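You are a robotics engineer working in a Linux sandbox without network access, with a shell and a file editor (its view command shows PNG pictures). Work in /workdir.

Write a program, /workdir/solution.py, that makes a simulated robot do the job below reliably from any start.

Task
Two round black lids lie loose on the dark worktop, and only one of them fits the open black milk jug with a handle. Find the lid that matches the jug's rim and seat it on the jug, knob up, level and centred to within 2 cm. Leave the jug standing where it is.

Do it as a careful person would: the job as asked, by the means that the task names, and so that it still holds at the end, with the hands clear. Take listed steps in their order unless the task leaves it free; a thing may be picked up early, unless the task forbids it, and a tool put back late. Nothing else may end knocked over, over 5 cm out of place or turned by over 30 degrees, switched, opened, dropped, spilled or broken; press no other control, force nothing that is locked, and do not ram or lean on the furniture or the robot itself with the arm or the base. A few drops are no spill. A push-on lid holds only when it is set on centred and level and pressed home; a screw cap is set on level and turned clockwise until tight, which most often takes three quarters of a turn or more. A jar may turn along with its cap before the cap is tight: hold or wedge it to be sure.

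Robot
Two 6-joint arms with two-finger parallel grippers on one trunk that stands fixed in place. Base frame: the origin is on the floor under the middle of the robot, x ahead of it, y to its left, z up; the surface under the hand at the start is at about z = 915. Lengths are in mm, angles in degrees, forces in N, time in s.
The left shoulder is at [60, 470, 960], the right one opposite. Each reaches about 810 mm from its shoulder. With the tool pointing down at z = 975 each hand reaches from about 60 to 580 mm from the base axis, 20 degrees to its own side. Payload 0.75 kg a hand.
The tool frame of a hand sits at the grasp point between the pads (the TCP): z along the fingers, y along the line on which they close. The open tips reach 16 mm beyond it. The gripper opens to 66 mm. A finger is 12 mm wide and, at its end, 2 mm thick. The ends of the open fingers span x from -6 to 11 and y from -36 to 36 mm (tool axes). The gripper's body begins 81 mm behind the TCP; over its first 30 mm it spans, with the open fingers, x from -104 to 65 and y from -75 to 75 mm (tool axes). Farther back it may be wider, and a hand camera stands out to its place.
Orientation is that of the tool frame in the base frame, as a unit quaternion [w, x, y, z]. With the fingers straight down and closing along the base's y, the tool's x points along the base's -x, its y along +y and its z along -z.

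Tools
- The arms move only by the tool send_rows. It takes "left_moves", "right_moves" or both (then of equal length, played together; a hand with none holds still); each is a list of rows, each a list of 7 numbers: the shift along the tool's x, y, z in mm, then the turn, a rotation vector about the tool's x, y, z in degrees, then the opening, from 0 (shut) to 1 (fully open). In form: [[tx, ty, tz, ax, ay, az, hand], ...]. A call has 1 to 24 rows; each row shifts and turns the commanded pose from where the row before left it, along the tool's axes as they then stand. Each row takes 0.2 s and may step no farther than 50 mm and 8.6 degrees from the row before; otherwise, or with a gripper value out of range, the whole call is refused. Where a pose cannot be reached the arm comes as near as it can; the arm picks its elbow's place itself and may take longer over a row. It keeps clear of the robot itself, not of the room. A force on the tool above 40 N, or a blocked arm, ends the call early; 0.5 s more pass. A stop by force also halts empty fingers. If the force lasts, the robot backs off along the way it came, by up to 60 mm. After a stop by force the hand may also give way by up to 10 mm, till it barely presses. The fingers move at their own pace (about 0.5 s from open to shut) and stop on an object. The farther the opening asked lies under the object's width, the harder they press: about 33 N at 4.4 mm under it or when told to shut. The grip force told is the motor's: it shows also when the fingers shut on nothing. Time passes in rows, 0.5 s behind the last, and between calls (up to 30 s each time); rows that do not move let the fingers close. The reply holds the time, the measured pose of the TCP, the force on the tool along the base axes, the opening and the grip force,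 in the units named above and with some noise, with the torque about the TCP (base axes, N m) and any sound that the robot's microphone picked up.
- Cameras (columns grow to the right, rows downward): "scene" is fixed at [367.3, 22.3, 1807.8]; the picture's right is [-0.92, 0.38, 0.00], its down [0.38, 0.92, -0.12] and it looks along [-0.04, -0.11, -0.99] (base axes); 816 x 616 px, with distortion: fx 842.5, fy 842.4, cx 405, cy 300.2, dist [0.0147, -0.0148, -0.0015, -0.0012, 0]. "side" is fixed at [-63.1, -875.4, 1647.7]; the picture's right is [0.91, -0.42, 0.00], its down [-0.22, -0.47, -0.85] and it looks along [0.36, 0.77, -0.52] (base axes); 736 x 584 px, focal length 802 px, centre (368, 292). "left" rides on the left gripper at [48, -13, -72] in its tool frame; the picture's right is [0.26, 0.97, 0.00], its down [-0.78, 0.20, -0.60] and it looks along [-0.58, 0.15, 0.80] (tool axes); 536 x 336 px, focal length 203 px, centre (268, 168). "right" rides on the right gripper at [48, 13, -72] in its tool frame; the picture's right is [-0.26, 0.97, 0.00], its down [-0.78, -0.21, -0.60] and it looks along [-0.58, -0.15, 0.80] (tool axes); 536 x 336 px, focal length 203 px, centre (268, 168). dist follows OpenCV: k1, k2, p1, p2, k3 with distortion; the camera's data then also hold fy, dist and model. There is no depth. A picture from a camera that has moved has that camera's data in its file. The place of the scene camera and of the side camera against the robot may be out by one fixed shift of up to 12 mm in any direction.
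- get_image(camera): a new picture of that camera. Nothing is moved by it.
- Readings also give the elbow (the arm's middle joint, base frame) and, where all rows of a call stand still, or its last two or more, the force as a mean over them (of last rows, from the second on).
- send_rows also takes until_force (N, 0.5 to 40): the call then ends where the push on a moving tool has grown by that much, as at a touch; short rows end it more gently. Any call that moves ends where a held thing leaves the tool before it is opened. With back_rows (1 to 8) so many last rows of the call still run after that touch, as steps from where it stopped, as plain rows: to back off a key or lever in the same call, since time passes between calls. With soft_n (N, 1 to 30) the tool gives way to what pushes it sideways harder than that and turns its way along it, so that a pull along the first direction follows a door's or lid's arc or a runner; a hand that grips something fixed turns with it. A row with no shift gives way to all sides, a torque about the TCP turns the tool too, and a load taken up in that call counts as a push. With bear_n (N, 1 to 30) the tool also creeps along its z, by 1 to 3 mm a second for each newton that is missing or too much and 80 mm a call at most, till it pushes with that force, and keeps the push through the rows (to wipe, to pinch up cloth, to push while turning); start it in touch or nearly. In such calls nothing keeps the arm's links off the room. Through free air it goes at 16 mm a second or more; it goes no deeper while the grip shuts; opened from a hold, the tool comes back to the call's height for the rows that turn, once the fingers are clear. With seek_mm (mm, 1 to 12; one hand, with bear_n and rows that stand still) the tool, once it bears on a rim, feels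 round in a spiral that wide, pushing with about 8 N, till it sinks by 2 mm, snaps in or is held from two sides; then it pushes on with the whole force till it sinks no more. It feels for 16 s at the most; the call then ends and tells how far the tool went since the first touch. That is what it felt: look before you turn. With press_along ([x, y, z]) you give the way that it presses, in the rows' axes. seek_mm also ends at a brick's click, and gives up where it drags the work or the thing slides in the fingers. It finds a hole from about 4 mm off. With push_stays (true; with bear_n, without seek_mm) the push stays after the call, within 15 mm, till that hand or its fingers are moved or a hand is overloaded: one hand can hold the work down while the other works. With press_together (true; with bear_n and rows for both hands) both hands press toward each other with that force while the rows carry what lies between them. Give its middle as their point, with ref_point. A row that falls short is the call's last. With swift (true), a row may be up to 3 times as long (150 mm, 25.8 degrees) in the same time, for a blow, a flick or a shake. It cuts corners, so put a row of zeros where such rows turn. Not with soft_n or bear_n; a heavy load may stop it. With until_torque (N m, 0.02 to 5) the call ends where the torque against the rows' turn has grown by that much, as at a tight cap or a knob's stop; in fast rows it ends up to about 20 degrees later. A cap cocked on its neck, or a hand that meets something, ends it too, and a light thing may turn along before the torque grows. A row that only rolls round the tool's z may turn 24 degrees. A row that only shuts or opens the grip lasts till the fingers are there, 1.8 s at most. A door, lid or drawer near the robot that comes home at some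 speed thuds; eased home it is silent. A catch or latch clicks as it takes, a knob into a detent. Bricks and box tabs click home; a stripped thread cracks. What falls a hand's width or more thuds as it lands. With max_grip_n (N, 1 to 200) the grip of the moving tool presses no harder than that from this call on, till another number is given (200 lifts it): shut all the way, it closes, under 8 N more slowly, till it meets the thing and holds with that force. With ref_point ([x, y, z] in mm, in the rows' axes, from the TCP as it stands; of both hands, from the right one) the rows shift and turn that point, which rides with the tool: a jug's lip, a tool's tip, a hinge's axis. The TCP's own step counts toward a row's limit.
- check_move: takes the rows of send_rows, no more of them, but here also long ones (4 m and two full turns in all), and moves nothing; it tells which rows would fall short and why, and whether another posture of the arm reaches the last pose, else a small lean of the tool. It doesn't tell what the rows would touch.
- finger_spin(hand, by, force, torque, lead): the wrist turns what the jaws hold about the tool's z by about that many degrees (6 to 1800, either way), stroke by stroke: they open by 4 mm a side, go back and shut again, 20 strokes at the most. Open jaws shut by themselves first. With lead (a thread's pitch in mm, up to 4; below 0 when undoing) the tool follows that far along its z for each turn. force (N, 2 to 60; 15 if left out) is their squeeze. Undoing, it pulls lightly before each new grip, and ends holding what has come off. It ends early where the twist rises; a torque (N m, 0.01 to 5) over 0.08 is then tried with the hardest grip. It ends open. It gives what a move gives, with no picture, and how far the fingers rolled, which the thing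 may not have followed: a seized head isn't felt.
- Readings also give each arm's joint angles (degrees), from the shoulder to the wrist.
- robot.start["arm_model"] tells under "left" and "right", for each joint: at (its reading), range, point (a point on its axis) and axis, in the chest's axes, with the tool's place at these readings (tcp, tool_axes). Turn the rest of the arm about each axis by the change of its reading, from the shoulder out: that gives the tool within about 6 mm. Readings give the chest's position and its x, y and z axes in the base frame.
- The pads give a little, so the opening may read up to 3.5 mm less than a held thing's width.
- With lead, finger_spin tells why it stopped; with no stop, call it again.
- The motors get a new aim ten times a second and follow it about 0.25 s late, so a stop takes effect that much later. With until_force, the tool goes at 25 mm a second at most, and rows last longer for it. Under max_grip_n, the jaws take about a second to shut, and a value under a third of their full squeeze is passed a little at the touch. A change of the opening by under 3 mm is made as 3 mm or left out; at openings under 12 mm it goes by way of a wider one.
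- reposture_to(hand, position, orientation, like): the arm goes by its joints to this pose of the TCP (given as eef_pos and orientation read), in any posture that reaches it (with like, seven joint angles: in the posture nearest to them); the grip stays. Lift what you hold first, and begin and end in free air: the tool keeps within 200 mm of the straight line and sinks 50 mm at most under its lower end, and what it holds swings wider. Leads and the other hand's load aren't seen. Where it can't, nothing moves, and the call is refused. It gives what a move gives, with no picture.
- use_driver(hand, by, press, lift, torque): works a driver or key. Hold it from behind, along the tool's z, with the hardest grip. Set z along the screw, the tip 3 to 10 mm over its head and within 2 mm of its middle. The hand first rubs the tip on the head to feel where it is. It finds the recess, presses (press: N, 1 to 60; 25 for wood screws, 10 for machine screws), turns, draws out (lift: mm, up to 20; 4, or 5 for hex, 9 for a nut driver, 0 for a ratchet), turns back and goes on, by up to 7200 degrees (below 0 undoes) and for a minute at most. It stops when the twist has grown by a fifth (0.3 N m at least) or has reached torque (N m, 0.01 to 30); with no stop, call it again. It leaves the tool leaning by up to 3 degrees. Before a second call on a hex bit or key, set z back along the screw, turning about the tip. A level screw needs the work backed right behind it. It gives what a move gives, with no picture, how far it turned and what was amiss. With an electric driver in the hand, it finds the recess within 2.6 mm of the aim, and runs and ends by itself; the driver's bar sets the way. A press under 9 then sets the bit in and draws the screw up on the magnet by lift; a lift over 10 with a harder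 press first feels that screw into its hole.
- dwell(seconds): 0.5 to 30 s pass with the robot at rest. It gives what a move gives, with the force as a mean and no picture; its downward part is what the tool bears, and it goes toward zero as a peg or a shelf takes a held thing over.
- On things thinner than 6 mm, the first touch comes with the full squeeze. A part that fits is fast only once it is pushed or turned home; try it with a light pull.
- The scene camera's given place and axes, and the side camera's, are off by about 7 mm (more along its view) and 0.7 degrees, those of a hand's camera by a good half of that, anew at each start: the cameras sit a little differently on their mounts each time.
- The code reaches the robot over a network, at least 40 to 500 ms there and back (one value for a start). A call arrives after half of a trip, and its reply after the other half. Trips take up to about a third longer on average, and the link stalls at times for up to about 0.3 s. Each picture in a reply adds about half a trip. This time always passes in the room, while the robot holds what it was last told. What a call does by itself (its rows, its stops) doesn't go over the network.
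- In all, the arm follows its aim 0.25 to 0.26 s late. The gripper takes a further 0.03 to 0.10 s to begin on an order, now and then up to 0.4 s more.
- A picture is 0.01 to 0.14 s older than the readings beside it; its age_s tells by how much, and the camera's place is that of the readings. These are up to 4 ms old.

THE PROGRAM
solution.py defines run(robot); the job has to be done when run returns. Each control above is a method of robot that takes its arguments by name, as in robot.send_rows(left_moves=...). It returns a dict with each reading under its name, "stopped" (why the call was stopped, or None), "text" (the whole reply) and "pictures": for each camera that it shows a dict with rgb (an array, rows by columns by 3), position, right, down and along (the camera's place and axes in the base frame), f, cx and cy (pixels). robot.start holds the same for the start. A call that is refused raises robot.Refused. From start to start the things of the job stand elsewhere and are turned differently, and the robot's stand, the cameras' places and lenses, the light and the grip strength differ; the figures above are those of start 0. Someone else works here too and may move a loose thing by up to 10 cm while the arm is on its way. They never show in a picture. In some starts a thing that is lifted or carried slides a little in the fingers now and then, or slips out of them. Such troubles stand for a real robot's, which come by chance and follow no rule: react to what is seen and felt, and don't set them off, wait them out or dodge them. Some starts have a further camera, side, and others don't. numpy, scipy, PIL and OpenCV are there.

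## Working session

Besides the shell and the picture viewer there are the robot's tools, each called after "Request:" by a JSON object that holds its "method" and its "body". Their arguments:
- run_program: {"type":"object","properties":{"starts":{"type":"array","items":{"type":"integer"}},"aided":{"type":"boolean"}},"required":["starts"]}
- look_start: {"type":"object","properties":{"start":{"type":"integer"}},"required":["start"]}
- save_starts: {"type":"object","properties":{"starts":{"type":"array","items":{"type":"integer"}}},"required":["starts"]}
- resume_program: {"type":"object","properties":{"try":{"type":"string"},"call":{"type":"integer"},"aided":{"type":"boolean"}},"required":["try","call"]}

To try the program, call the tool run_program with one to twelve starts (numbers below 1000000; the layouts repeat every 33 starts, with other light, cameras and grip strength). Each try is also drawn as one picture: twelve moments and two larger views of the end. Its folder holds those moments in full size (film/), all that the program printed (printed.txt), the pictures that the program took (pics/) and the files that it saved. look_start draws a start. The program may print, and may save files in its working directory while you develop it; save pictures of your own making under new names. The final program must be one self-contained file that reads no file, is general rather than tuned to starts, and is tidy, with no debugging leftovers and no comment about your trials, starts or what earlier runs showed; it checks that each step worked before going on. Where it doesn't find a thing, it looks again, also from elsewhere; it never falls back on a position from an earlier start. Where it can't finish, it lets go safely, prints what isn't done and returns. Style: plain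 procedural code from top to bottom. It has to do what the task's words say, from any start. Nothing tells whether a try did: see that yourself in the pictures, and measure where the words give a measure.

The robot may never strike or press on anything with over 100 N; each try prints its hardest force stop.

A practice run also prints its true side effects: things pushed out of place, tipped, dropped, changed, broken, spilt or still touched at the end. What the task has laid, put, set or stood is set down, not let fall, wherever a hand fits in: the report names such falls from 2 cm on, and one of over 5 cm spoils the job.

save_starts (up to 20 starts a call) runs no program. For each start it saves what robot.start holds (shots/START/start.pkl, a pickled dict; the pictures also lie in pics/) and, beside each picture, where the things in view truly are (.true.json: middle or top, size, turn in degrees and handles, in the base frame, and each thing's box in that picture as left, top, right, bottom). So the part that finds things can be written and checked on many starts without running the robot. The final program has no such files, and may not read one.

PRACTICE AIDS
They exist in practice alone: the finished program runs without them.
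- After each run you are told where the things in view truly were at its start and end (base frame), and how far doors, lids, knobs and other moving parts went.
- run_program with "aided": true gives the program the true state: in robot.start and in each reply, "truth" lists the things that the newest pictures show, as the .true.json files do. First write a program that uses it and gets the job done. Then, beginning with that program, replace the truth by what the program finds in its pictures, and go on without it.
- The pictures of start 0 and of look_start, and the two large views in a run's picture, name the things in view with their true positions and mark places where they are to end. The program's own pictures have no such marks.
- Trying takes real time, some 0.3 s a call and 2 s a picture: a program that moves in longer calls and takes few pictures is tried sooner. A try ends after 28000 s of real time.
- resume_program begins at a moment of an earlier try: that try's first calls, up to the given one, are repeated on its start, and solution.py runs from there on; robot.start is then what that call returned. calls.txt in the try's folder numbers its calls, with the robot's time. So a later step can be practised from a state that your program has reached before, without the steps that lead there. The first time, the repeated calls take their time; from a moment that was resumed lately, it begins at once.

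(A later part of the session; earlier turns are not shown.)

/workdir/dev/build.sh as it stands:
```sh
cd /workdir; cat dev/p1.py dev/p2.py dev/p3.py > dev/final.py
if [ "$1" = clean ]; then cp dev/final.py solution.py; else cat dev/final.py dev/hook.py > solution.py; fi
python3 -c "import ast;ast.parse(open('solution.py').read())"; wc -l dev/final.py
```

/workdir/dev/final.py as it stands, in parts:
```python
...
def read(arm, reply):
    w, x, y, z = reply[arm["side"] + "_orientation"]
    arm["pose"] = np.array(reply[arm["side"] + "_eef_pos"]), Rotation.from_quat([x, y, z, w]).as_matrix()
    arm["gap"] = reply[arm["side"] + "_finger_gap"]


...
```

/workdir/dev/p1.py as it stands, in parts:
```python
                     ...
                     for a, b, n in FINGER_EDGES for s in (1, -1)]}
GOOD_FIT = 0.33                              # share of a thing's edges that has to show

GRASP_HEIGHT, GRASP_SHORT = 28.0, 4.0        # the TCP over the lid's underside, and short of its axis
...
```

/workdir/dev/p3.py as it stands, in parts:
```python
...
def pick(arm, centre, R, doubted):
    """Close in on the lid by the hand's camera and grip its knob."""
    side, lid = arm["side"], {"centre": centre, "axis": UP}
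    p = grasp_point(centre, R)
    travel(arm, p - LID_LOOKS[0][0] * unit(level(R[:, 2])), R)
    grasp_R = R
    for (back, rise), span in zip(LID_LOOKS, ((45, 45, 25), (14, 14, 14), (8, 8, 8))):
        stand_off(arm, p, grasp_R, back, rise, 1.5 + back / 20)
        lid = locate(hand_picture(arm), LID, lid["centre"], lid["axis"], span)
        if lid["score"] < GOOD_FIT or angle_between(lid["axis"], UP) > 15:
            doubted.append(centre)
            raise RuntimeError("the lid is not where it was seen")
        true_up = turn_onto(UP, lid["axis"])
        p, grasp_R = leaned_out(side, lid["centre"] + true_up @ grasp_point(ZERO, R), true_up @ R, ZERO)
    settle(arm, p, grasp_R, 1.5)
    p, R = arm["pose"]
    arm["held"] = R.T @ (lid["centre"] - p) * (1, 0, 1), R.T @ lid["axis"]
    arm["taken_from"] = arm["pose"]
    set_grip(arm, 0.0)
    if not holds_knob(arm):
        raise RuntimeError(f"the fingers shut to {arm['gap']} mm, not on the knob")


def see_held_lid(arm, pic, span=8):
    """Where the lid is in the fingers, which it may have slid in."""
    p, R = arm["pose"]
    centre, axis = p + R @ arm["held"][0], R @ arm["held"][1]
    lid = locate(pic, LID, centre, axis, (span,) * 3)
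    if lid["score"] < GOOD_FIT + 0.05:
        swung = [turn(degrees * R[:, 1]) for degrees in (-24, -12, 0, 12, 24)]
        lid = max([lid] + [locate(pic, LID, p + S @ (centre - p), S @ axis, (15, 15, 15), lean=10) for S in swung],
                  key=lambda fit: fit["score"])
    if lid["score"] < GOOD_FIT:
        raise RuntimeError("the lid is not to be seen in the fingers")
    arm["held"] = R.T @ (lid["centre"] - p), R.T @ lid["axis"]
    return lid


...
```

View /tmp/b.png

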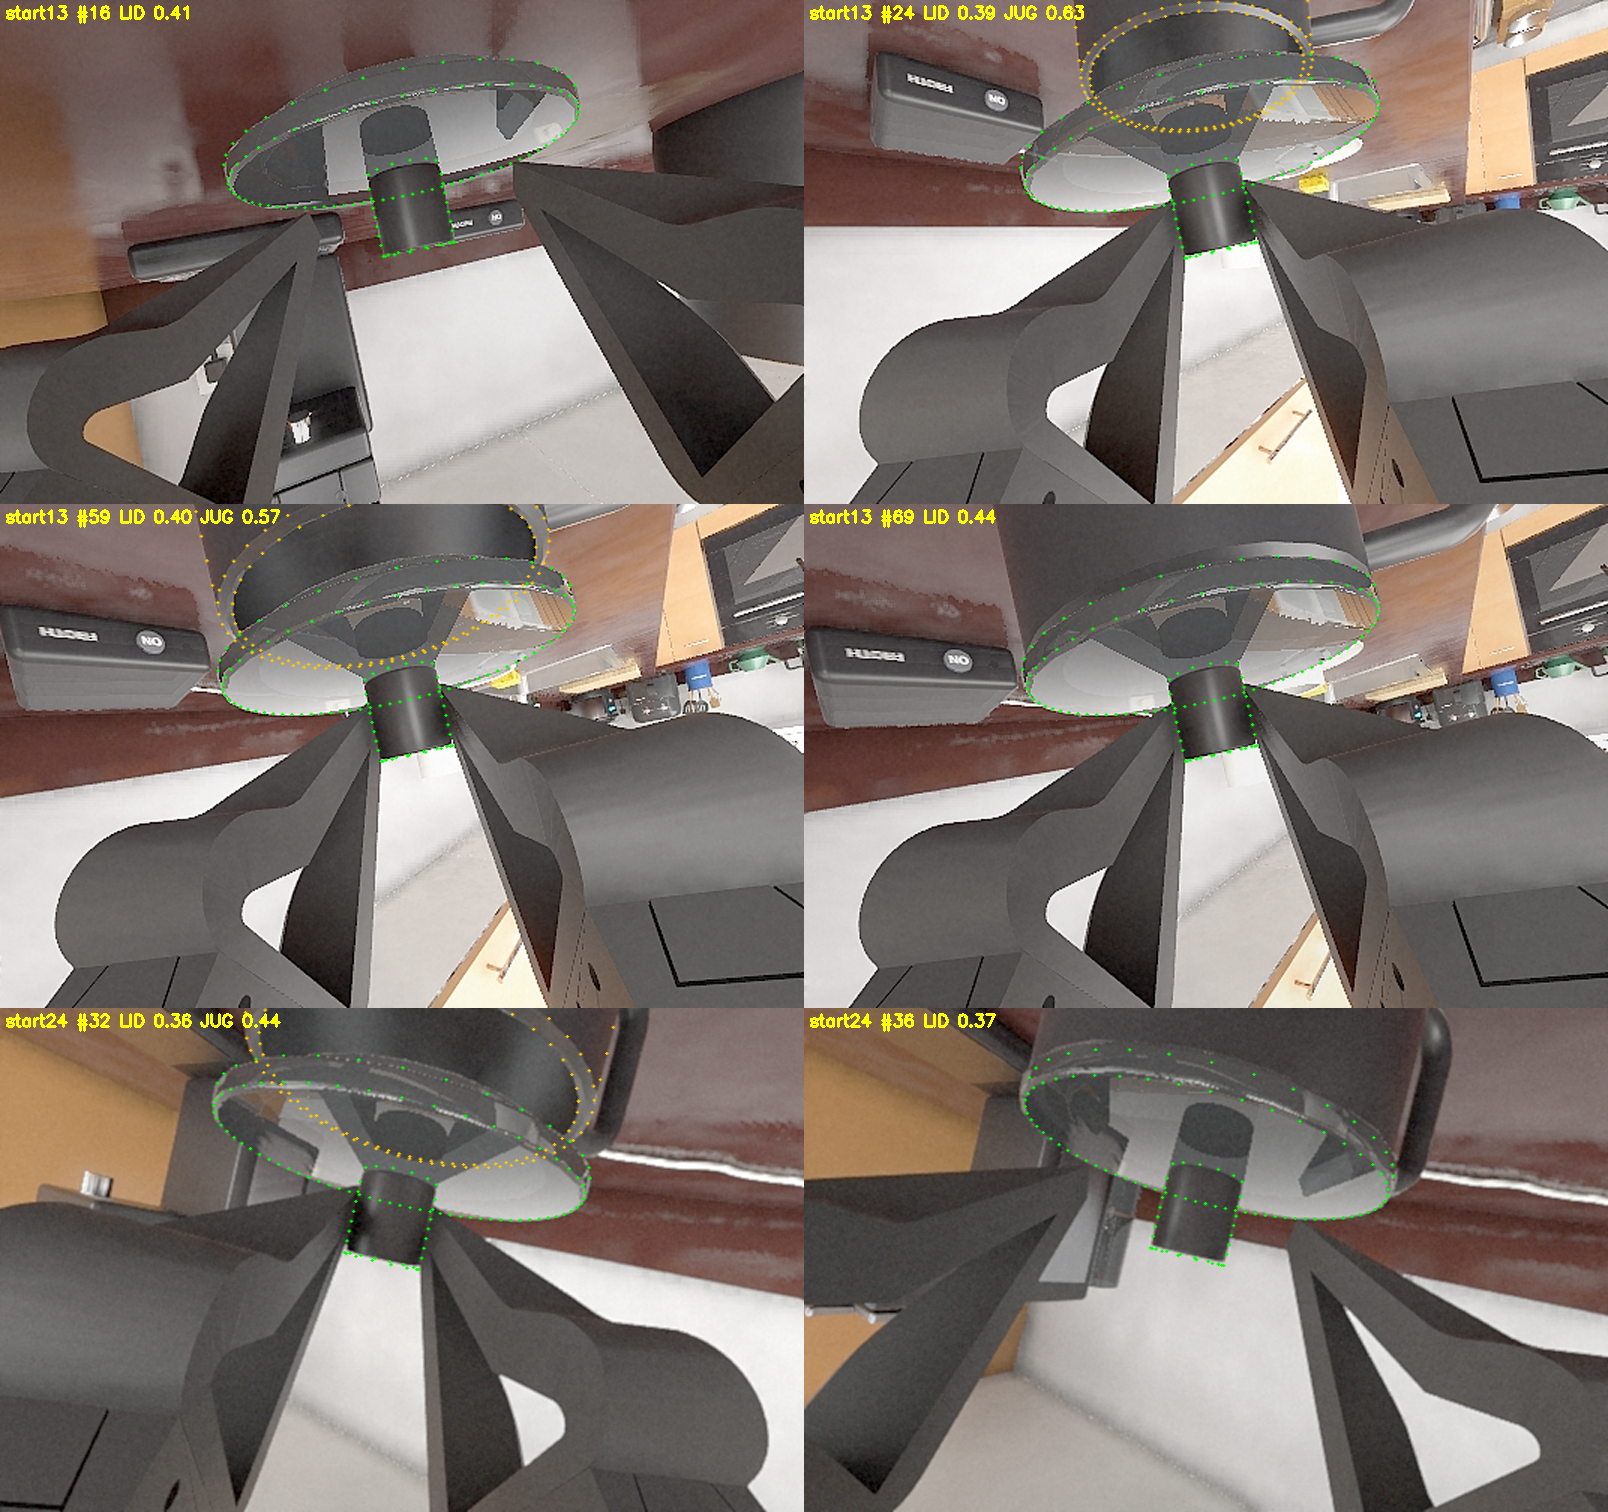

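```bash
cd /workdir; python3 - <<'E'
s=open('dev/p1.py').read()
s=s.replace("""GOOD_FIT = 0.33                              # share of a thing's edges that has to show
""","""GOOD_FIT, FAIR_FIT = 0.33, 0.26              # share of its edges that shows of a thing found, or followed
""")
open('dev/p1.py','w').write(s)
s=open('dev/p3.py').read()
s=s.replace("""    if lid["score"] < GOOD_FIT + 0.05:""","""    if lid["score"] < GOOD_FIT:""")
s=s.replace("""    if lid["score"] < GOOD_FIT:
        raise RuntimeError("the lid is not to be""","""    if lid["score"] < FAIR_FIT:
        raise RuntimeError("the lid is not to be""")
s=s.replace("""        if lid["score"] < GOOD_FIT or angle""","""        if lid["score"] < (GOOD_FIT if back else FAIR_FIT) or angle""")
open('dev/p3.py','w').write(s)
E
sh dev/build.sh
```

```text
737 dev/final.py
```

Request:
{"method": "run_program", "body": {"starts": [1,3,6,18,19,23,46,48], "aided": true}}

```text
start 1: the program ran to its end; ended at 262 s after 129 calls; force stops 0; side effects: none; picture: runs/010_start1/film.png
truly, at the start (base frame, mm): frother lid middle [536.0, -66.0, 932.0], turned -95.0 degrees; frother jug middle [446.0, 122.0, 970.0], turned -60.0 degrees; frother whisk middle [436.0, 140.0, 929.0], turned to 0.0 degrees (shut 0.0, open 360.0); used mug middle [473.0, 291.0, 961.0], turned 40.0 degrees; capsule lid middle [578.0, -200.0, 1147.0], turned to -0.0 degrees (shut 0.0, open 100.0); blender lid middle [410.0, -360.0, 934.0], turned 0.0 degrees; short coffee button middle [680.0, -174.0, 1142.0], slid to -0.0 (shut 0.0, open 2.0); frother button middle [623.0, 55.0, 935.0], slid to -0.0 (shut 0.0, open 2.0); capsule coffee machine middle [658.0, -200.0, 1027.0], turned -90.0 degrees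; long coffee button middle [680.0, -226.0, 1142.0], slid to -0.0 (shut 0.0, open 2.0)
truly, at the end (base frame, mm): frother lid middle [437.0, 141.0, 1036.0], turned -60.0 degrees; frother jug middle [446.0, 122.0, 970.0], turned -60.0 degrees; blender lid middle [410.0, -360.0, 934.0], turned 0.0 degrees; used mug middle [473.0, 291.0, 961.0], turned 40.0 degrees; capsule lid middle [569.0, -225.0, 1147.0], turned to -0.0 degrees (shut 0.0, open 100.0); used plate middle [520.0, 500.0, 927.0], turned 40.0 degrees
truly, parts that move: frother whisk turns from 0 (shut) to 360 (open) degrees: 0 at the start, 0 to 0 on the way, -0 at the end; capsule lid turns from 0 (shut) to 100 (open) degrees: -0 at the start, -0 to -0 on the way, -0 at the end; short coffee button slides from 0 (shut) to 2 (open) mm: -0 at the start, -0 to -0 on the way, -0 at the end; frother button slides from 0 (shut) to 2 (open) mm: -0 at the start, -0 to -0 on the way, -0 at the end; long coffee button slides from 0 (shut) to 2 (open) mm: -0 at the start, -0 to -0 on the way, -0 at the end
survey [ 425.8  138.3 1025. ] [526.1 -67.9 915. ] lid [536.0, -66.0, 932.0] tilt 0 jug [435.5 140.2] z 970.0 tilt 0
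plan right t 55 cost 1.5  az 8 el 70 -> az 58 el 33
Looking again, as the lid is not where it was seen.
survey [ 425.8  138.2 1025. ] [593.2 -79.7 915. ] lid [603.0, -78.0, 932.0] tilt 0 jug [435.5 140.2] z 970.0 tilt 0
plan right t 55 cost 3.7  az -4 el 46 -> az 58 el 33
picked 36 gap 20.5 held [21.9  0.  18.6]
Looking again, as the jug's rim is not where it was seen.
survey [ 425.8  138.2 1025. ] [592.7 -81.3 915. ] lid [603.0, -79.0, 932.0] tilt 0 jug [435.5 140.2] z 970.0 tilt 0
plan right t 55 cost 3.1  az 4 el 54 -> az 58 el 33
picked 96 gap 20.5 held [22.4 -0.  20.1]
lined up 18 calls h 11.3 miss [0.1 0.4 0. ] tilt 0.9 0.32 0.46
depth 123 4.3 [ 1.8  1.6 -4.7] tilt 0.5 lid [437.0, 141.0, 1037.0] tilt 1 jug [435.5 140.2] z 970.0 tilt 0
depth 125 4.9 [ 2.1  1.7 -5.1] tilt 0.2 lid [437.0, 141.0, 1036.0] tilt 0 jug [435.5 140.2] z 970.0 tilt 0
The lid is seated on the jug.
time 261.8 calls 129 pics 26

start 3: the program ran to its end; ended at 154 s after 73 calls; force stops 0; side effects: none; picture: runs/010_start3/film.png
truly, at the start (base frame, mm): frother lid middle [483.0, -35.0, 932.0], turned 10.0 degrees; frother jug middle [503.0, 147.0, 970.0], turned 87.0 degrees; frother whisk middle [502.0, 126.0, 929.0], turned to 0.0 degrees (shut 0.0, open 360.0); blender lid middle [560.0, -310.0, 934.0], turned 0.0 degrees; dishwasher rinse button middle [448.0, 360.0, 830.0], slid to -0.0 (shut 0.0, open 2.0)
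truly, at the end (base frame, mm): frother lid middle [503.0, 125.0, 1036.0], turned 5.0 degrees; frother jug middle [503.0, 147.0, 970.0], turned 87.0 degrees
truly, parts that move: frother whisk turns from 0 (shut) to 360 (open) degrees: 0 at the start, 0 to 0 on the way, -0 at the end; dishwasher rinse button slides from 0 (shut) to 2 (open) mm: -0 at the start, -0 to -0 on the way, -0 at the end; frother button slides from 0 (shut) to 2 (open) mm: -0 at the start, -0 to -0 on the way, -0 at the end; capsule lid turns from 0 (shut) to 100 (open) degrees: -0 at the start, -0 to -0 on the way, -0 at the end; pot cupboard left door turns from 0 (shut) to 88 (open) degrees: 0 at the start, 0 to 0 on the way, 0 at the end
survey [ 500.9  115.3 1025. ] [482.4 -44.8 915. ] lid [483.0, -35.0, 932.0] tilt 0 jug [501.9 126. ] z 970.0 tilt 0
plan left t 55 cost 1.9  az -9 el 49 -> az -37 el 86
Looking again, as the lid is not where it was seen.
survey [ 500.8  115.3 1025. ] [ 494.1 -107.6  915. ] lid [494.0, -98.0, 932.0] tilt 0 jug [501.9 126. ] z 970.0 tilt 0
plan left t 55 cost 0.3  az -28 el 36 -> az -37 el 86
picked 37 gap 20.3 held [22.9  0.  20.6]
lined up 16 calls h 12.9 miss [-0.4 -0.6 -0. ] tilt 0.7 0.32 0.60
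depth 63 -0.1 [ 0.7 -1.9 -0.2] tilt 0.3 lid [502.0, 125.0, 1041.0] tilt 0 jug [501.9 126. ] z 970.0 tilt 0
lined up 3 calls h 12.2 miss [-0.5  0.1  0. ] tilt 0.6 0.35 0.62
depth 68 2.5 [ 2.1 -0.4 -3.3] tilt 1.0 lid [504.0, 125.0, 1037.0] tilt 2 jug [501.9 126. ] z 970.0 tilt 0
depth 70 4.5 [ 2.8 -0.5 -5.4] tilt 1.0 lid [503.0, 125.0, 1036.0] tilt 0 jug [501.9 126. ] z 970.0 tilt 0
The lid is seated on the jug.
time 153.4 calls 73 pics 17

start 6: the program ran to its end; ended at 381 s after 214 calls; force stops 16, the hardest at 47 N; side effects: none; picture: runs/010_start6/film.png
truly, at the start (base frame, mm): frother lid middle [550.0, -125.0, 932.0], turned -23.0 degrees; frother jug middle [595.0, 126.0, 970.0], turned -21.0 degrees; frother whisk middle [576.0, 134.0, 929.0], turned to 0.0 degrees (shut 0.0, open 360.0); fridge door middle [420.0, -977.0, 1223.0], turned to -0.0 degrees (shut 0.0, open 105.0); milk bottle middle [510.0, -700.0, 902.0], turned -90.0 degrees; lemonade bottle middle [508.0, -840.0, 933.0], turned -98.0 degrees
truly, at the end (base frame, mm): frother lid middle [490.0, -112.0, 932.0], turned -28.0 degrees; frother jug middle [595.0, 126.0, 970.0], turned -21.0 degrees
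truly, parts that move: frother whisk turns from 0 (shut) to 360 (open) degrees: 0 at the start, 0 to 0 on the way, 0 at the end; fridge door turns from 0 (shut) to 105 (open) degrees: -0 at the start, -0 to -0 on the way, -0 at the end; frother button slides from 0 (shut) to 2 (open) mm: -0 at the start, -0 to -0 on the way, -0 at the end; capsule lid turns from 0 (shut) to 100 (open) degrees: -0 at the start, -0 to -0 on the way, -0 at the end; short coffee button slides from 0 (shut) to 2 (open) mm: -0 at the start, -0 to -0 on the way, -0 at the end; long coffee button slides from 0 (shut) to 2 (open) mm: -0 at the start, -0 to -0 on the way, -0 at the end; pot cupboard left door turns from 0 (shut) to 88 (open) degrees: 0 at the start, 0 to 0 on the way, 0 at the end
t_torque: [-0.24, -0.27, 0.08]
left_finger_gap: 20.4
left_gripper_force: 25.4
left_joint angles: [52.0, 36.5, 0.0, 37.7, -4.3, 43.2, 5.6]
left_elbow: [199.2, 2
Looking again, as the left arm was stopped: stopped in row 8 (left hand): the force on the tool passed its limit at 40 N (the readings are from after the stop); the commanded pose is now the measured one.
survey [ 580.3  134.8 1025. ] [ 492.4 -106.4  915. ] lid [491.0, -107.0, 932.0] tilt 0 jug [575.4 133.5] z 970.0 tilt 0
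plan left t 55 cost 0.4  az -54 el 44 -> az -18 el 69
picked 131 gap 20.4 held [18.8 -0.  19.5]
STOPPED 135 stopped in row 8 (left hand): the force on the tool passed its limit at 40 N (the readings are from after the stop); the commanded pose is now the measured one time: 236.2
left_eef_pos: [494.5, -63.7, 1159.7]
left_orientation: [0.47, 0.341, 0.785, -0.215]
left_contact_force: [-18.6, 24.0, -15.3]
left_torque: [-0.18, -0.29, 0.07]
left_finger_gap: 20.4
left_gripper_force: 24.9
left_joint angles: [51.8, 35.7, 0.0, 38.2, -4.7, 44.0, 6.3]
left_elbow: [197.9, 29
Looking again, as the left arm was stopped: stopped in row 8 (left hand): the force on the tool passed its limit at 40 N (the readings are from after the stop); the commanded pose is now the measured one.
survey [ 580.3  134.9 1025. ] [ 492.4 -108.3  915. ] lid [491.0, -109.0, 932.0] tilt 0 jug [575.4 133.5] z 970.0 tilt 0
plan left t 55 cost 0.4  az -54 el 43 -> az -18 el 69
picked 163 gap 20.4 held [22.8 -0.  20.7]
STOPPED 167 stopped in row 8 (left hand): the force on the tool passed its limit at 40 N (the readings are from after the stop); the commanded pose is now the measured one time: 292.7
left_eef_pos: [490.9, -70.1, 1156.7]
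left_orientation: [0.474, 0.347, 0.779, -0.22]
left_contact_force: [-20.3, 26.4, -14.9]
left_torque: [-0.18, -0.26, 0.05]
left_finger_gap: 20.4
left_gripper_force: 25.3
left_joint angles: [52.3, 35.9, 0.0, 38.7, -4.5, 42.5, 5.7]
left_elbow: [196.9, 29
Looking again, as the left arm was stopped: stopped in row 8 (left hand): the force on the tool passed its limit at 40 N (the readings are from after the stop); the commanded pose is now the measured one.
survey [ 580.2  134.9 1025. ] [ 490.8 -106.7  915. ] lid [490.0, -108.0, 932.0] tilt 0 jug [575.4 133.5] z 970.0 tilt 0
plan left t 55 cost 0.4  az -54 el 44 -> az -18 el 69
picked 195 gap 20.4 held [21.9  0.  19.3]
Looking again, as the jug's rim is not where it was seen.
Not done: the lid is not seated on the jug.
time 381.1 calls 214 pics 38

start 18: the program ran to its end; ended at 302 s after 216 calls; force stops 0; side effects: none; picture: runs/010_start18/film.png
truly, at the start (base frame, mm): frother lid middle [485.0, -200.0, 932.0], turned -116.0 degrees; frother jug middle [507.0, 104.0, 970.0], turned -144.0 degrees; frother whisk middle [524.0, 116.0, 929.0], turned to 0.0 degrees (shut 0.0, open 360.0); dishwasher rinse button middle [448.0, 310.0, 830.0], slid to -0.0 (shut 0.0, open 2.0); used mug middle [623.0, 291.0, 961.0], turned 40.0 degrees; blender lid middle [560.0, -360.0, 934.0], turned 0.0 degrees
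truly, at the end (base frame, mm): frother lid middle [523.0, 117.0, 1036.0], turned -84.0 degrees; frother jug middle [507.0, 104.0, 970.0], turned -144.0 degrees
truly, parts that move: frother whisk turns from 0 (shut) to 360 (open) degrees: 0 at the start, 0 to 0 on the way, -0 at the end; dishwasher rinse button slides from 0 (shut) to 2 (open) mm: -0 at the start, -0 to -0 on the way, -0 at the end; frother button slides from 0 (shut) to 2 (open) mm: -0 at the start, -0 to -0 on the way, -0 at the end; capsule lid turns from 0 (shut) to 100 (open) degrees: -0 at the start, -0 to -0 on the way, -0 at the end; long coffee button slides from 0 (shut) to 2 (open) mm: -0 at the start, -0 to -0 on the way, -0 at the end; short coffee button slides from 0 (shut) to 2 (open) mm: -0 at the start, -0 to -0 on the way, -0 at the end; pot cupboard right door turns from 0 (shut) to 88 (open) degrees: 0 at the start, 0 to 0 on the way, 0 at the end
survey [ 514.4  110.  1025. ] [ 472.5 -208.6  915. ] lid [485.0, -200.0, 932.0] tilt 0 jug [524.  116.3] z 970.0 tilt 0
plan right t 61 cost 2.0  az 24 el 115 -> az 52 el 25
picked 23 gap 20.2 held [23.7  0.  17.5]
lined up 24 calls h 10.0 miss [ 0.2 -0.2 -0. ] tilt 0.6 0.44 0.45
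depth 55 -1.4 [-4.  -5.1  1. ] tilt 0.5 lid [518.0, 110.0, 1042.0] tilt 0 jug [524.  116.3] z 970.0 tilt 0
lined up 30 calls h 9.6 miss [-0.3  0.2  0. ] tilt 0.7 0.48 0.44
depth 87 -0.8 [-4.5 -2.3 -0.1] tilt 1.4 lid [520.0, 114.0, 1043.0] tilt 1 jug [524.  116.3] z 970.0 tilt 0
lined up 25 calls h 10.9 miss [ 0.6  0.2 -0. ] tilt 0.3 0.42 0.45
depth 114 -7.4 [ 0.8 -1.6  6.8] tilt 0.8 lid [522.0, 112.0, 1049.0] tilt 3 jug [524.  116.3] z 970.0 tilt 0
lined up 5 calls h 11.2 miss [0.  0.1 0. ] tilt 0.2 0.43 0.40
depth 121 -3.2 [3.4 3.3 1.9] tilt 1.9 lid [521.0, 114.0, 1042.0] tilt 0 jug [524.  116.3] z 970.0 tilt 0
lined up 32 calls h 11.6 miss [ 0.4 -0.4 -0. ] tilt 0.4 0.42 0.50
depth 155 -2.6 [7.2 2.6 1.9] tilt 0.9 lid [520.0, 111.0, 1041.0] tilt 3 jug [524.  116.3] z 970.0 tilt 0
lined up 53 calls h 10.6 miss [-0.5  0.3  0. ] tilt 0.3 0.42 0.51
depth 210 5.2 [ 0.1  1.5 -5.8] tilt 0.9 lid [523.0, 117.0, 1037.0] tilt 1 jug [524.  116.3] z 970.0 tilt 0
depth 212 4.9 [ 1.8  3.1 -5.3] tilt 0.5 lid [523.0, 117.0, 1036.0] tilt 0 jug [524.  116.3] z 970.0 tilt 0
The lid is seated on the jug.
time 302.4 calls 216 pics 40

start 19: the program ran to its end; ended at 827 s after 388 calls; force stops 11, the hardest at 40 N; side effects: frother lid is still touched; picture: runs/010_start19/film.png
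truly, at the start (base frame, mm): frother lid middle [459.0, -205.0, 932.0], turned 106.0 degrees; frother jug middle [617.0, 13.0, 970.0], turned 130.0 degrees; blender lid middle [510.0, -360.0, 934.0], turned 0.0 degrees; dishwasher wash button middle [398.0, 360.0, 830.0], slid to -0.0 (shut 0.0, open 2.0); dishwasher rinse button middle [398.0, 310.0, 830.0], slid to -0.0 (shut 0.0, open 2.0); used mug middle [573.0, 291.0, 961.0], turned 40.0 degrees; used plate middle [620.0, 500.0, 927.0], turned 40.0 degrees; capsule lid middle [678.0, -200.0, 1147.0], turned to -0.0 degrees (shut 0.0, open 100.0)
truly, at the end (base frame, mm): frother lid middle [623.0, 4.0, 1094.0], turned 159.0 degrees; frother jug middle [617.0, 13.0, 970.0], turned 130.0 degrees; frother button middle [723.0, 55.0, 935.0], slid to -0.0 (shut 0.0, open 2.0); capsule lid middle [678.0, -200.0, 1147.0], turned to -0.0 degrees (shut 0.0, open 100.0); short coffee button middle [780.0, -174.0, 1142.0], slid to -0.0 (shut 0.0, open 2.0); milk frother middle [793.0, 40.0, 935.0], turned -90.0 degrees; capsule coffee machine middle [758.0, -200.0, 1027.0], turned -90.0 degrees; long coffee button middle [780.0, -226.0, 1142.0], slid to -0.0 (shut 0.0, open 2.0); used mug middle [573.0, 291.0, 961.0], turned 40.0 degrees; water tank middle [872.0, -200.0, 1032.0], turned -90.0 degrees; blender lid middle [510.0, -360.0, 934.0], turned 0.0 degrees
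truly, parts that move: dishwasher wash button slides from 0 (shut) to 2 (open) mm: -0 at the start, -0 to -0 on the way, -0 at the end; dishwasher rinse button slides from 0 (shut) to 2 (open) mm: -0 at the start, -0 to -0 on the way, -0 at the end; capsule lid turns from 0 (shut) to 100 (open) degrees: -0 at the start, -0 to -0 on the way, -0 at the end; short coffee button slides from 0 (shut) to 2 (open) mm: -0 at the start, -0 to -0 on the way, -0 at the end; long coffee button slides from 0 (shut) to 2 (open) mm: -0 at the start, -0 to -0 on the way, -0 at the end; frother whisk turns from 0 (shut) to 360 (open) degrees: 0 at the start, 0 to 0 on the way, -0 at the end; frother button slides from 0 (shut) to 2 (open) mm: -0 at the start, -0 to -0 on the way, -0 at the end; pot cupboard right door turns from 0 (shut) to 88 (open) degrees: 0 at the start, 0 to 0 on the way, 0 at the end
eft_torque: [-0.22, -0.24, -0.01]
left_finger_gap: 20.0
left_gripper_force: 32.9
left_joint angles: [40.0, 49.6, 0.0, 31.4, 0.0, 37.9, 1.1]
left_elbow: [265.0, 298
Looking again, as the left arm was stopped: stopped in row 3 (left hand): the force on the tool passed its limit at 40 N (the readings are from after the stop); the commanded pose is now the measured one.
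STOPPED 385 stopped in row 5 (left hand): the force on the tool passed its limit at 40 N (the readings are from after the stop); the commanded pose is now the measured one time: 821.0
left_eef_pos: [624.5, -2.7, 1071.5]
left_orientation: [0.484, 0.285, 0.807, -0.18]
left_contact_force: [-20.5, 16.8, -7.7]
left_torque: [-0.21, -0.32, -0.02]
left_finger_gap: 20.0
left_gripper_force: 33.4
left_joint angles: [40.0, 48.2, 0.0, 32.3, -0.2, 37.2, 1.1]
left_elbow: [262.1, 301
While clearing the hands, the left arm was stopped: stopped in row 5 (left hand): the force on the tool passed its limit at 40 N (the readings are from after the stop); the commanded pose is now the measured one.
STOPPED 386 stopped in row 7 (left hand): the force on the tool passed its limit at 40 N (the readings are from after the stop); the commanded pose is now the measured one time: 823.3
left_eef_pos: [621.1, -0.3, 1093.9]
left_orientation: [0.495, 0.282, 0.801, -0.185]
left_contact_force: [-14.9, 11.8, -5.9]
left_torque: [-0.22, -0.34, -0.01]
left_finger_gap: 20.0
left_gripper_force: 33.6
left_joint angles: [40.0, 46.5, 0.0, 32.1, -0.1, 37.5, 1.1]
left_elbow: [257.9, 30
While clearing the hands, the left arm was stopped: stopped in row 7 (left hand): the force on the tool passed its limit at 40 N (the readings are from after the stop); the commanded pose is now the measured one.
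STOPPED 387 stopped in row 5 (left hand): the force on the tool passed its limit at 40 N (the readings are from after the stop); the commanded pose is now the measured one time: 825.1
left_eef_pos: [619.6, 1.0, 1102.3]
left_orientation: [0.501, 0.281, 0.797, -0.187]
left_contact_force: [-8.9, 7.3, -2.5]
left_torque: [-0.1, -0.17, -0.02]
left_finger_gap: 20.0
left_gripper_force: 33.2
left_joint angles: [40.0, 45.6, 0.0, 32.8, -0.1, 37.0, 1.1]
left_elbow: [256.0, 305.9,
While clearing the hands, the left arm was stopped: stopped in row 5 (left hand): the force on the tool passed its limit at 40 N (the readings are from after the stop); the commanded pose is now the measured one.
Not done: the lid is not seated on the jug.
time 826.5 calls 388 pics 65

start 23: the program ran to its end; ended at 82 s after 44 calls; force stops 0; side effects: none; picture: runs/010_start23/film.png
truly, at the start (base frame, mm): frother lid middle [463.0, -99.0, 932.0], turned 58.0 degrees; frother jug middle [635.0, -21.0, 970.0], turned 92.0 degrees; blender lid middle [510.0, -360.0, 934.0], turned 0.0 degrees; capsule lid middle [678.0, -200.0, 1147.0], turned to -0.0 degrees (shut 0.0, open 100.0); used mug middle [573.0, 291.0, 961.0], turned 40.0 degrees; frother whisk middle [636.0, -42.0, 929.0], turned to 0.0 degrees (shut 0.0, open 360.0); dishwasher wash button middle [398.0, 360.0, 830.0], slid to -0.0 (shut 0.0, open 2.0)
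truly, at the end (base frame, mm): frother lid middle [636.0, -40.0, 1036.0], turned 51.0 degrees; frother jug middle [635.0, -21.0, 970.0], turned 91.0 degrees; dishwasher wash button middle [398.0, 360.0, 830.0], slid to -0.0 (shut 0.0, open 2.0); blender lid middle [510.0, -360.0, 934.0], turned 0.0 degrees
truly, parts that move: capsule lid turns from 0 (shut) to 100 (open) degrees: -0 at the start, -0 to -0 on the way, -0 at the end; frother whisk turns from 0 (shut) to 360 (open) degrees: 0 at the start, 0 to 0 on the way, 0 at the end; dishwasher wash button slides from 0 (shut) to 2 (open) mm: -0 at the start, -0 to -0 on the way, -0 at the end; short coffee button slides from 0 (shut) to 2 (open) mm: -0 at the start, -0 to -0 on the way, -0 at the end; long coffee button slides from 0 (shut) to 2 (open) mm: -0 at the start, -0 to -0 on the way, -0 at the end; frother button slides from 0 (shut) to 2 (open) mm: -0 at the start, -0 to -0 on the way, -0 at the end; pot cupboard left door turns from 0 (shut) to 88 (open) degrees: 0 at the start, 0 to 0 on the way, 0 at the end
survey [ 628.8  -41.3 1025. ] [452.9 -97.9 915. ] lid [463.0, -99.0, 932.0] tilt 0 jug [635.7 -42. ] z 970.0 tilt 0
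plan right t 58 cost 2.4  az 27 el 99 -> az 21 el 28
picked 20 gap 20.2 held [23.9  0.  17.8]
lined up 9 calls h 10.6 miss [ 0.5  0.6 -0.1] tilt 0.6 0.36 0.47
depth 38 1.5 [-0.1  2.8 -2.8] tilt 1.4 lid [637.0, -40.0, 1038.0] tilt 2 jug [635.4 -42. ] z 970.0 tilt 0
depth 40 3.2 [ 0.2  3.  -4.3] tilt 1.2 lid [636.0, -40.0, 1036.0] tilt 0 jug [635.4 -42. ] z 970.0 tilt 0
The lid is seated on the jug.
time 81.7 calls 44 pics 11

start 46: the program ran to its end; ended at 219 s after 166 calls; force stops 0; side effects: none; picture: runs/010_start46/film.png
truly, at the start (base frame, mm): frother lid middle [430.0, -129.0, 932.0], turned 127.0 degrees; frother jug middle [415.0, 66.0, 970.0], turned 148.0 degrees; frother whisk middle [433.0, 55.0, 929.0], turned to 0.0 degrees (shut 0.0, open 360.0); used mug middle [523.0, 291.0, 961.0], turned 40.0 degrees; blender lid middle [460.0, -360.0, 934.0], turned 0.0 degrees; capsule lid middle [628.0, -200.0, 1147.0], turned to -0.0 degrees (shut 0.0, open 100.0); dishwasher rinse button middle [348.0, 310.0, 830.0], slid to -0.0 (shut 0.0, open 2.0); dishwasher wash button middle [348.0, 360.0, 830.0], slid to -0.0 (shut 0.0, open 2.0)
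truly, at the end (base frame, mm): frother lid middle [435.0, 56.0, 1036.0], turned 157.0 degrees; frother jug middle [416.0, 66.0, 970.0], turned 149.0 degrees; blender lid middle [460.0, -360.0, 934.0], turned 0.0 degrees; used mug middle [523.0, 291.0, 961.0], turned 40.0 degrees
truly, parts that move: frother whisk turns from 0 (shut) to 360 (open) degrees: 0 at the start, 0 to 0 on the way, -0 at the end; capsule lid turns from 0 (shut) to 100 (open) degrees: -0 at the start, -0 to -0 on the way, -0 at the end; dishwasher rinse button slides from 0 (shut) to 2 (open) mm: -0 at the start, -0 to -0 on the way, -0 at the end; dishwasher wash button slides from 0 (shut) to 2 (open) mm: -0 at the start, -0 to -0 on the way, -0 at the end; frother button slides from 0 (shut) to 2 (open) mm: -0 at the start, -0 to -0 on the way, -0 at the end; pot cupboard left door turns from 0 (shut) to 88 (open) degrees: 0 at the start, 0 to 0 on the way, 0 at the end
survey [ 440.6   65.4 1025. ] [ 436.2 -117.9  915. ] lid [430.0, -129.0, 932.0] tilt 0 jug [432.8  54.9] z 970.0 tilt 0
plan right t 55 cost 0.1  az 27 el 109 -> az 55 el 65
picked 20 gap 20.4 held [21.9  0.  19.2]
lined up 61 calls h 8.9 miss [ 1.7 -0.7 -0.2] tilt 0.9 0.32 0.51
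depth 89 -0.9 [-3.6 -5.9 -1.3] tilt 2.6 lid [430.0, 51.0, 1042.0] tilt 1 jug [432.8  54.9] z 970.0 tilt 0
lined up 60 calls h 12.0 miss [-0.3  0.   0. ] tilt 0.1 0.34 0.39
depth 151 -1.1 [-3.5 -4.5 -0.8] tilt 2.5 lid [429.0, 51.0, 1042.0] tilt 1 jug [432.8  54.9] z 970.0 tilt 0
lined up 7 calls h 10.8 miss [-0.   0.5  0.1] tilt 0.6 0.43 0.46
depth 160 4.1 [ 3.7  0.3 -5.6] tilt 1.7 lid [435.0, 56.0, 1037.0] tilt 1 jug [434.   55.2] z 970.0 tilt 0
depth 162 5.0 [ 3.5  1.3 -6.1] tilt 1.3 lid [435.0, 56.0, 1036.0] tilt 0 jug [434.   55.2] z 970.0 tilt 0
The lid is seated on the jug.
time 219.0 calls 166 pics 28

start 48: the program ran to its end; ended at 77 s after 42 calls; force stops 0; side effects: none; picture: runs/010_start48/film.png
truly, at the start (base frame, mm): frother lid middle [425.0, -24.0, 932.0], turned 100.0 degrees; frother jug middle [602.0, 74.0, 970.0], turned -95.0 degrees; used mug middle [573.0, 291.0, 961.0], turned 40.0 degrees; dishwasher rinse button middle [398.0, 310.0, 830.0], slid to -0.0 (shut 0.0, open 2.0); frother whisk middle [604.0, 95.0, 929.0], turned to 0.0 degrees (shut 0.0, open 360.0); blender lid middle [510.0, -360.0, 934.0], turned 0.0 degrees; capsule lid middle [678.0, -200.0, 1147.0], turned to -0.0 degrees (shut 0.0, open 100.0); dishwasher wash button middle [398.0, 360.0, 830.0], slid to -0.0 (shut 0.0, open 2.0)
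truly, at the end (base frame, mm): frother lid middle [604.0, 95.0, 1036.0], turned 166.0 degrees; frother jug middle [602.0, 74.0, 970.0], turned -95.0 degrees; blender lid middle [510.0, -360.0, 934.0], turned 0.0 degrees
truly, parts that move: dishwasher rinse button slides from 0 (shut) to 2 (open) mm: -0 at the start, -0 to -0 on the way, -0 at the end; frother whisk turns from 0 (shut) to 360 (open) degrees: 0 at the start, 0 to 0 on the way, -0 at the end; capsule lid turns from 0 (shut) to 100 (open) degrees: -0 at the start, -0 to -0 on the way, -0 at the end; dishwasher wash button slides from 0 (shut) to 2 (open) mm: -0 at the start, -0 to -0 on the way, -0 at the end; frother button slides from 0 (shut) to 2 (open) mm: -0 at the start, -0 to -0 on the way, -0 at the end; short coffee button slides from 0 (shut) to 2 (open) mm: -0 at the start, -0 to -0 on the way, -0 at the end; long coffee button slides from 0 (shut) to 2 (open) mm: -0 at the start, -0 to -0 on the way, -0 at the end; pot cupboard left door turns from 0 (shut) to 88 (open) degrees: 0 at the start, 0 to 0 on the way, 0 at the end
survey [ 609.7   78.5 1025. ] [427.5 -42.9 915. ] lid [425.0, -24.0, 932.0] tilt 0 jug [603.8  94.9] z 970.0 tilt 0
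plan left t 55 cost 1.1  az -69 el 80 -> az -2 el 43
picked 21 gap 20.4 held [21.5  0.  19. ]
lined up 8 calls h 12.2 miss [ 0.7 -0.2 -0. ] tilt 0.1 0.35 0.47
depth 37 3.2 [ 0.7 -1.8 -3.7] tilt 0.7 lid [606.0, 93.0, 1037.0] tilt 1 jug [604.8  94.9] z 970.0 tilt 1
depth 39 4.2 [ 0.1 -0.3 -4.4] tilt 0.2 lid [604.0, 95.0, 1036.0] tilt 0 jug [603.8  94.9] z 970.0 tilt 0
The lid is seated on the jug.
time 76.8 calls 42 pics 11
```

```bash
cd /workdir
grep -v '^[a-z]*_[a-z_ ]*:' runs/010_start6/log.txt | cut -c1-190 | sed -n '1,75p'
```

```text
mount [ 3.1  1.7 -2.9]
mount [-1.8 -0.5  4.1]
      #1 t3.6 left 12 [181.0, 397.8, 1180.4] gap 66.0 F [6.1, -6.3, 10.4] q [30.5, -35.3, 0.0, 97.3, 0.3, 117.8, 30.5]
      #2 t4.9 right 10 [237.7, -612.4, 1146.5] gap 66.0 F [-4.1, 2.1, -8.9] q [-37.2, -21.9, 0.0, 95.3, -1.8, 107.5, -25.2]
STOPPED 2 stopped in row 4 (right hand): the force on the tool passed its limit at 47 N (the readings are from after the stop); the commanded pose is now the measured one time: 4.9
      #3 t6.1 right 10 [231.8, -602.2, 1146.4] gap 66.0 F [-7.9, 4.7, -10.3] q [-35.8, -23.5, 0.0, 96.6, -2.0, 108.4, -18.2]
STOPPED 3 stopped in row 3 (right hand): the force on the tool passed its limit at 47 N (the readings are from after the stop); the commanded pose is now the measured one time: 6.1
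      #4 t7.2 right 11 [225.8, -590.3, 1146.4] gap 66.0 F [-7.3, 5.3, -10.4] q [-33.1, -25.1, 0.0, 97.9, -3.1, 109.8, -9.2]
STOPPED 4 stopped in row 3 (right hand): the force on the tool passed its limit at 43 N (the readings are from after the stop); the commanded pose is now the measured one time: 7.2
survey [ 580.2  134.9 1025. ] [ 551.3 -124.8  915. ] lid [550.0, -125.0, 932.0] tilt 0 jug [575.4 133.5] z 970.0 tilt 0
      #6 t14.3 left 18 [529.6, 168.0, 1175.2] gap 66.0 F [-14.4, 10.9, -9.5] q [36.0, 8.3, 0.0, 73.2, -12.7, 45.8, 15.8]
      #7 t17.3 left 12 [523.9, 159.0, 1106.2] gap 66.0 F [-5.3, 3.7, 0.2] q [37.4, 7.8, 0.0, 87.5, -19.0, 32.1, 23.8]
  settle 1 calls tol 6.0 [ 1.8 -2.8 -0.8] bias [-0.  -0.4  0.9 -0.3 -0.5  0.3]
   fit 8 JUG [ 575.   127.  1031.6] d [-5.2 -7.9  6.6] ax [-1.1  1.2] 0.53 lid [550.0, -125.0, 932.0] tilt 0 jug [575.4 133.5] z 970.0 tilt 0
inspected [ 573.6  128.5 1025. ] [ 544.7 -131.3  915. ]
plan left t 61 cost 3.2  az -51 el 18 -> az -18 el 74
      #9 t19.8 right 11 [210.9, -565.2, 1151.2] gap 66.0 F [-6.4, 2.5, -8.8] q [-27.8, -29.0, 0.0, 99.7, -4.3, 112.7, 4.0]
STOPPED 9 stopped in row 4 (right hand): the force on the tool passed its limit at 40 N (the readings are from after the stop); the commanded pose is now the measured one time: 19.8
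      #10 t21.8 left 7 [515.0, 165.1, 1142.3] gap 66.0 F [6.6, -5.9, -2.4] q [37.5, 4.0, 0.0, 87.5, -19.3, 32.2, 24.2]
      #11 t26.0 left 18 [183.7, 398.0, 1180.2] gap 66.0 F [5.6, -5.2, 6.9] q [29.5, -35.3, 0.0, 97.3, 0.5, 117.2, 29.5]
      #12 t28.8 right 11 [179.9, -403.0, 1178.2] gap 66.0 F [-3.6, -4.1, -13.7] q [29.9, -35.8, 0.0, 98.0, -0.6, 118.2, 29.7]
survey [ 580.2  134.9 1025. ] [ 551.3 -124.9  915. ] lid [550.0, -125.0, 932.0] tilt 0 jug [575.4 133.5] z 970.0 tilt 0
      #14 t35.5 left 18 [528.8, 167.7, 1183.6] gap 66.0 F [-13.8, 12.4, -10.2] q [36.0, 8.1, 0.0, 72.2, -12.4, 46.1, 15.9]
      #15 t38.5 left 12 [520.8, 162.4, 1115.0] gap 66.0 F [-5.2, 5.1, 0.5] q [37.4, 6.4, 0.0, 88.1, -19.9, 31.9, 24.4]
      #16 t39.5 left 2 [522.1, 162.3, 1110.9] gap 66.0 F [2.2, -1.0, 5.6] q [37.4, 6.8, 0.0, 88.4, -20.3, 31.6, 24.9]
  settle 2 calls tol 6.0 [-0.   0.5  3.9] bias [ 0.1  0.3  1.1 -0.  -0.4  0.3]
   fit 17 JUG [ 575.1  126.9 1031.6] d [-5.1 -8.   6.6] ax [-1.1  1. ] 0.56 lid [550.0, -125.0, 932.0] tilt 0 jug [575.4 133.5] z 970.0 tilt 0
inspected [ 573.5  128.4 1025. ] [ 544.6 -131.5  915. ]
plan left t 61 cost 3.2  az -51 el 17 -> az -18 el 74
      #18 t41.6 right 2 [180.1, -402.7, 1180.0] gap 66.0 F [-2.4, -2.4, -3.7] q [30.0, -35.7, 0.0, 97.6, -0.6, 118.3, 29.7]
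      #19 t43.6 left 7 [513.4, 167.7, 1139.7] gap 66.0 F [13.0, -10.4, 4.1] q [37.4, 3.5, 0.0, 88.7, -19.7, 31.5, 24.3]
      #20 t46.6 left 12 [490.0, -62.6, 1187.1] gap 66.0 F [-14.9, 18.3, -10.8] q [51.0, 42.2, 0.0, 19.6, 0.1, 57.4, 0.0]
      #21 t50.8 left 18 [495.4, -71.3, 1007.8] gap 66.0 F [4.7, -4.3, 7.8] q [51.1, 36.4, 0.0, 65.6, 0.6, 16.7, -0.9]
  settle 1 calls tol 5.2 [ 0.4 -1.3  4.8] bias [ 0.1  0.1  1.8 -0.1 -0.8  0.1]
   fit 22 LID [ 547.7 -134.5  921.2] d [ 3.1 -3.   6.2] ax [-2.   2.2] 0.46 lid [550.0, -125.0, 932.0] tilt 0 jug [575.4 133.5] z 970.0 tilt 0
      #23 t52.6 left 5 [524.0, -104.1, 964.8] gap 66.0 F [-18.9, 22.4, 0.1] q [51.1, 49.0, 0.0, 51.8, -0.7, 16.2, 0.1]
      #24 t53.6 left 2 [526.0, -106.8, 969.6] gap 66.0 F [-12.8, 17.8, 1.0] q [51.1, 49.5, 0.0, 50.6, -0.7, 16.0, 0.4]
  settle 2 calls tol 3.0 [ 0.6  0.2 -1.3] bias [ 0.  -0.   1.   0.1 -0.9 -0.2]
   fit 25 LID [ 544.4 -131.5  921.6] d [-3.4  3.   0.4] ax [-1.3  1.9] 0.40 lid [550.0, -125.0, 932.0] tilt 0 jug [575.4 133.5] z 970.0 tilt 0
      #26 t55.0 left 3 [542.1, -130.2, 960.5] gap 66.0 F [-24.1, 29.6, -1.2] q [51.1, 61.0, 0.0, 29.6, 0.9, 25.9, -0.7]
      #27 t56.5 left 8 [542.5, -130.8, 973.5] gap 66.0 F [-24.8, 29.8, -3.0] q [51.1, 60.2, 0.0, 29.5, 1.0, 25.7, -0.5]
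STOPPED 27 stopped in row 5 (left hand): the force on the tool passed its limit at 40 N (the readings are from after the stop); the commanded pose is now the measured one time: 56.5
      #28 t58.0 left 8 [541.8, -130.2, 976.5] gap 66.0 F [12.4, -15.8, 3.9] q [51.1, 59.5, 0.0, 30.5, 1.1, 25.0, -0.4]
STOPPED 28 stopped in row 5 (left hand): the force on the tool passed its limit at 40 N (the readings are from after the stop); the commanded pose is now the measured one time: 58.0
      #29 t59.8 left 8 [541.0, -129.7, 997.4] gap 66.0 F [8.8, -11.3, 4.4] q [51.1, 58.0, 0.0, 30.4, 1.3, 25.3, -0.6]
STOPPED 29 stopped in row 7 (left hand): the force on the tool passed its limit at 40 N (the readings are from after the stop); the commanded pose is now the measured one time: 59.8
      #30 t61.1 left 8 [540.4, -129.2, 999.0] gap 66.0 F [-17.0, 20.0, -4.5] q [51.1, 57.5, 0.0, 31.0, 1.4, 24.9, -0.6]
STOPPED 30 stopped in row 4 (left hand): the force on the tool passed its limit at 40 N (the readings are from after the stop); the commanded pose is now the measured one time: 61.1
      #31 t62.1 right 2 [180.2, -402.7, 1180.2] gap 66.0 F [1.3, -1.3, -1.0] q [30.1, -35.6, 0.0, 97.5, -0.7, 118.3, 29.7]
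survey [ 580.2  134.9 1025. ] [ 551.3 -124.6  915. ] lid [550.0, -125.0, 932.0] tilt 0 jug [575.4 133.5] z 970.0 tilt 0
      #33 t67.3 left 8 [538.3, -126.3, 1041.4] gap 66.0 F [14.2, -16.6, -3.7] q [51.1, 54.1, 0.0, 31.6, 1.2, 24.7, -0.5]
      #34 t68.3 left 15 [534.2, -121.6, 1062.8] gap 66.0 F [-10.6, 13.1, 0.4] q [51.1, 51.4, 0.0, 33.1, 1.3, 25.2, -0.4]
STOPPED 34 stopped in row 2 (left hand): the force on the tool passed its limit at 40 N (the readings are from after the stop); the commanded pose is now the measured one time: 68.3
      #35 t69.7 left 8 [534.0, -120.8, 1063.5] gap 66.0 F [-10.6, 11.9, -3.8] q [51.1, 50.8, 0.0, 34.4, 1.1, 24.1, -0.3]
STOPPED 35 stopped in row 5 (left hand): the force on the tool passed its limit at 40 N (the readings are from after the stop); the commanded pose is now the measured one time: 69.7
      #36 t71.3 left 7 [531.9, -118.3, 1083.4] gap 66.0 F [-15.8, 20.1, -2.9] q [51.1, 49.2, 0.0, 34.4, 1.2, 24.3, -0.3]
STOPPED 36 stopped in row 6 (left hand): the force on the tool passed its limit at 40 N (the readings are from after the stop); the commanded pose is now the measured one time: 71.3
      #37 t72.8 left 7 [530.4, -116.4, 1096.4] gap 66.0 F [-3.8, 3.4, 1.4] q [51.1, 48.0, 0.0, 35.0, 1.1, 23.7, -0.3]
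STOPPED 37 stopped in row 5 (left hand): the force on the tool passed its limit at 40 N (the readings are from after the stop); the commanded pose is now the measured one time: 72.8
      #38 t73.8 right 2 [180.1, -402.7, 1180.4] gap 66.0 F [1.2, -0.9, 0.2] q [30.2, -35.6, 0.0, 97.4, -0.7, 118.3, 29.7]
survey [ 580.4  135.2 1025. ] [ 551.1 -125.   915. ] lid [550.0, -125.0, 932.0] tilt 0 jug [575.4 133.5] z 970.0 tilt 0
      #40 t79.0 left 7 [525.8, -110.8, 1132.7] gap 66.0 F [23.7, -31.0, 7.9] q [51.1, 45.3, 0.0, 34.8, 1.2, 23.8, -0.3]
      #41 t82.2 left 13 [536.7, 162.2, 1165.4] gap 66.0 F [18.3, -14.4, 6.9] q [36.0, 10.1, 0.0, 72.5, -12.6, 45.0, 15.8]
      #42 t85.2 left 12 [515.0, 171.0, 1104.6] gap 66.0 F [-0.3, 0.9, 5.7] q [37.2, 4.8, 0.0, 92.3, -22.1, 29.6, 26.9]
      #43 t86.2 left 2 [518.9, 164.8, 1100.2] gap 66.0 F [-13.0, 10.7, -6.8] q [37.3, 6.6, 0.0, 90.1, -19.8, 31.2, 24.4]
  settle 2 calls tol 6.0 [-3.4  2.8 -6.8] bias [-0.1  0.7 -0.9 -0.2  0.2  0.2]
   fit 44 JUG [ 575.1  126.9 1031.4] d [-5.4 -8.3  6.4] ax [-0.9  1.2] 0.53 lid [550.0, -125.0, 932.0] tilt 0 jug [575.4 133.5] z 970.0 tilt 0
inspected [ 573.9  128.4 1025. ] [ 544.6 -131.8  915. ]
plan right t 55 cost 3.7 RELAY az 19 el 86 -> az 22 el 94
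      #45 t89.7 left 7 [513.1, 169.1, 1130.7] gap 66.0 F [-0.8, 0.2, -11.4] q [37.3, 3.7, 0.0, 89.6, -19.8, 31.5, 24.4]
      #46 t94.1 left 19 [181.3, 398.3, 1177.2] gap 66.0 F [3.0, -3.6, -1.2] q [30.2, -35.4, 0.0, 98.0, 0.3, 117.4, 30.0]
      #47 t97.8 right 16 [468.7, -162.3, 1173.0] gap 66.0 F [-10.6, -12.2, -8.8] q [45.3, 0.9, 0.0, 83.1, -29.3, 49.2, 35.7]
      #48 t100.6 right 11 [469.5, -162.0, 1003.1] gap 66.0 F [1.1, 3.6, 5.9] q [45.2, 6.4, 0.0, 109.9, -62.4, 24.6, 75.3]
  settle 1 calls tol 5.2 [-0.4 -4.6  0.1] bias [ 0.3  0.8 -0.5 -0.1 -0.3  0.8]
   fit 49 LID [ 558.8 -146.5  905. ] d [ 14.2 -14.7 -10. ] ax [ 1.  -1.3] 0.51 lid [550.0, -125.0, 932.0] tilt 0 jug [575.4 133.5] z 970.0 tilt 0
```

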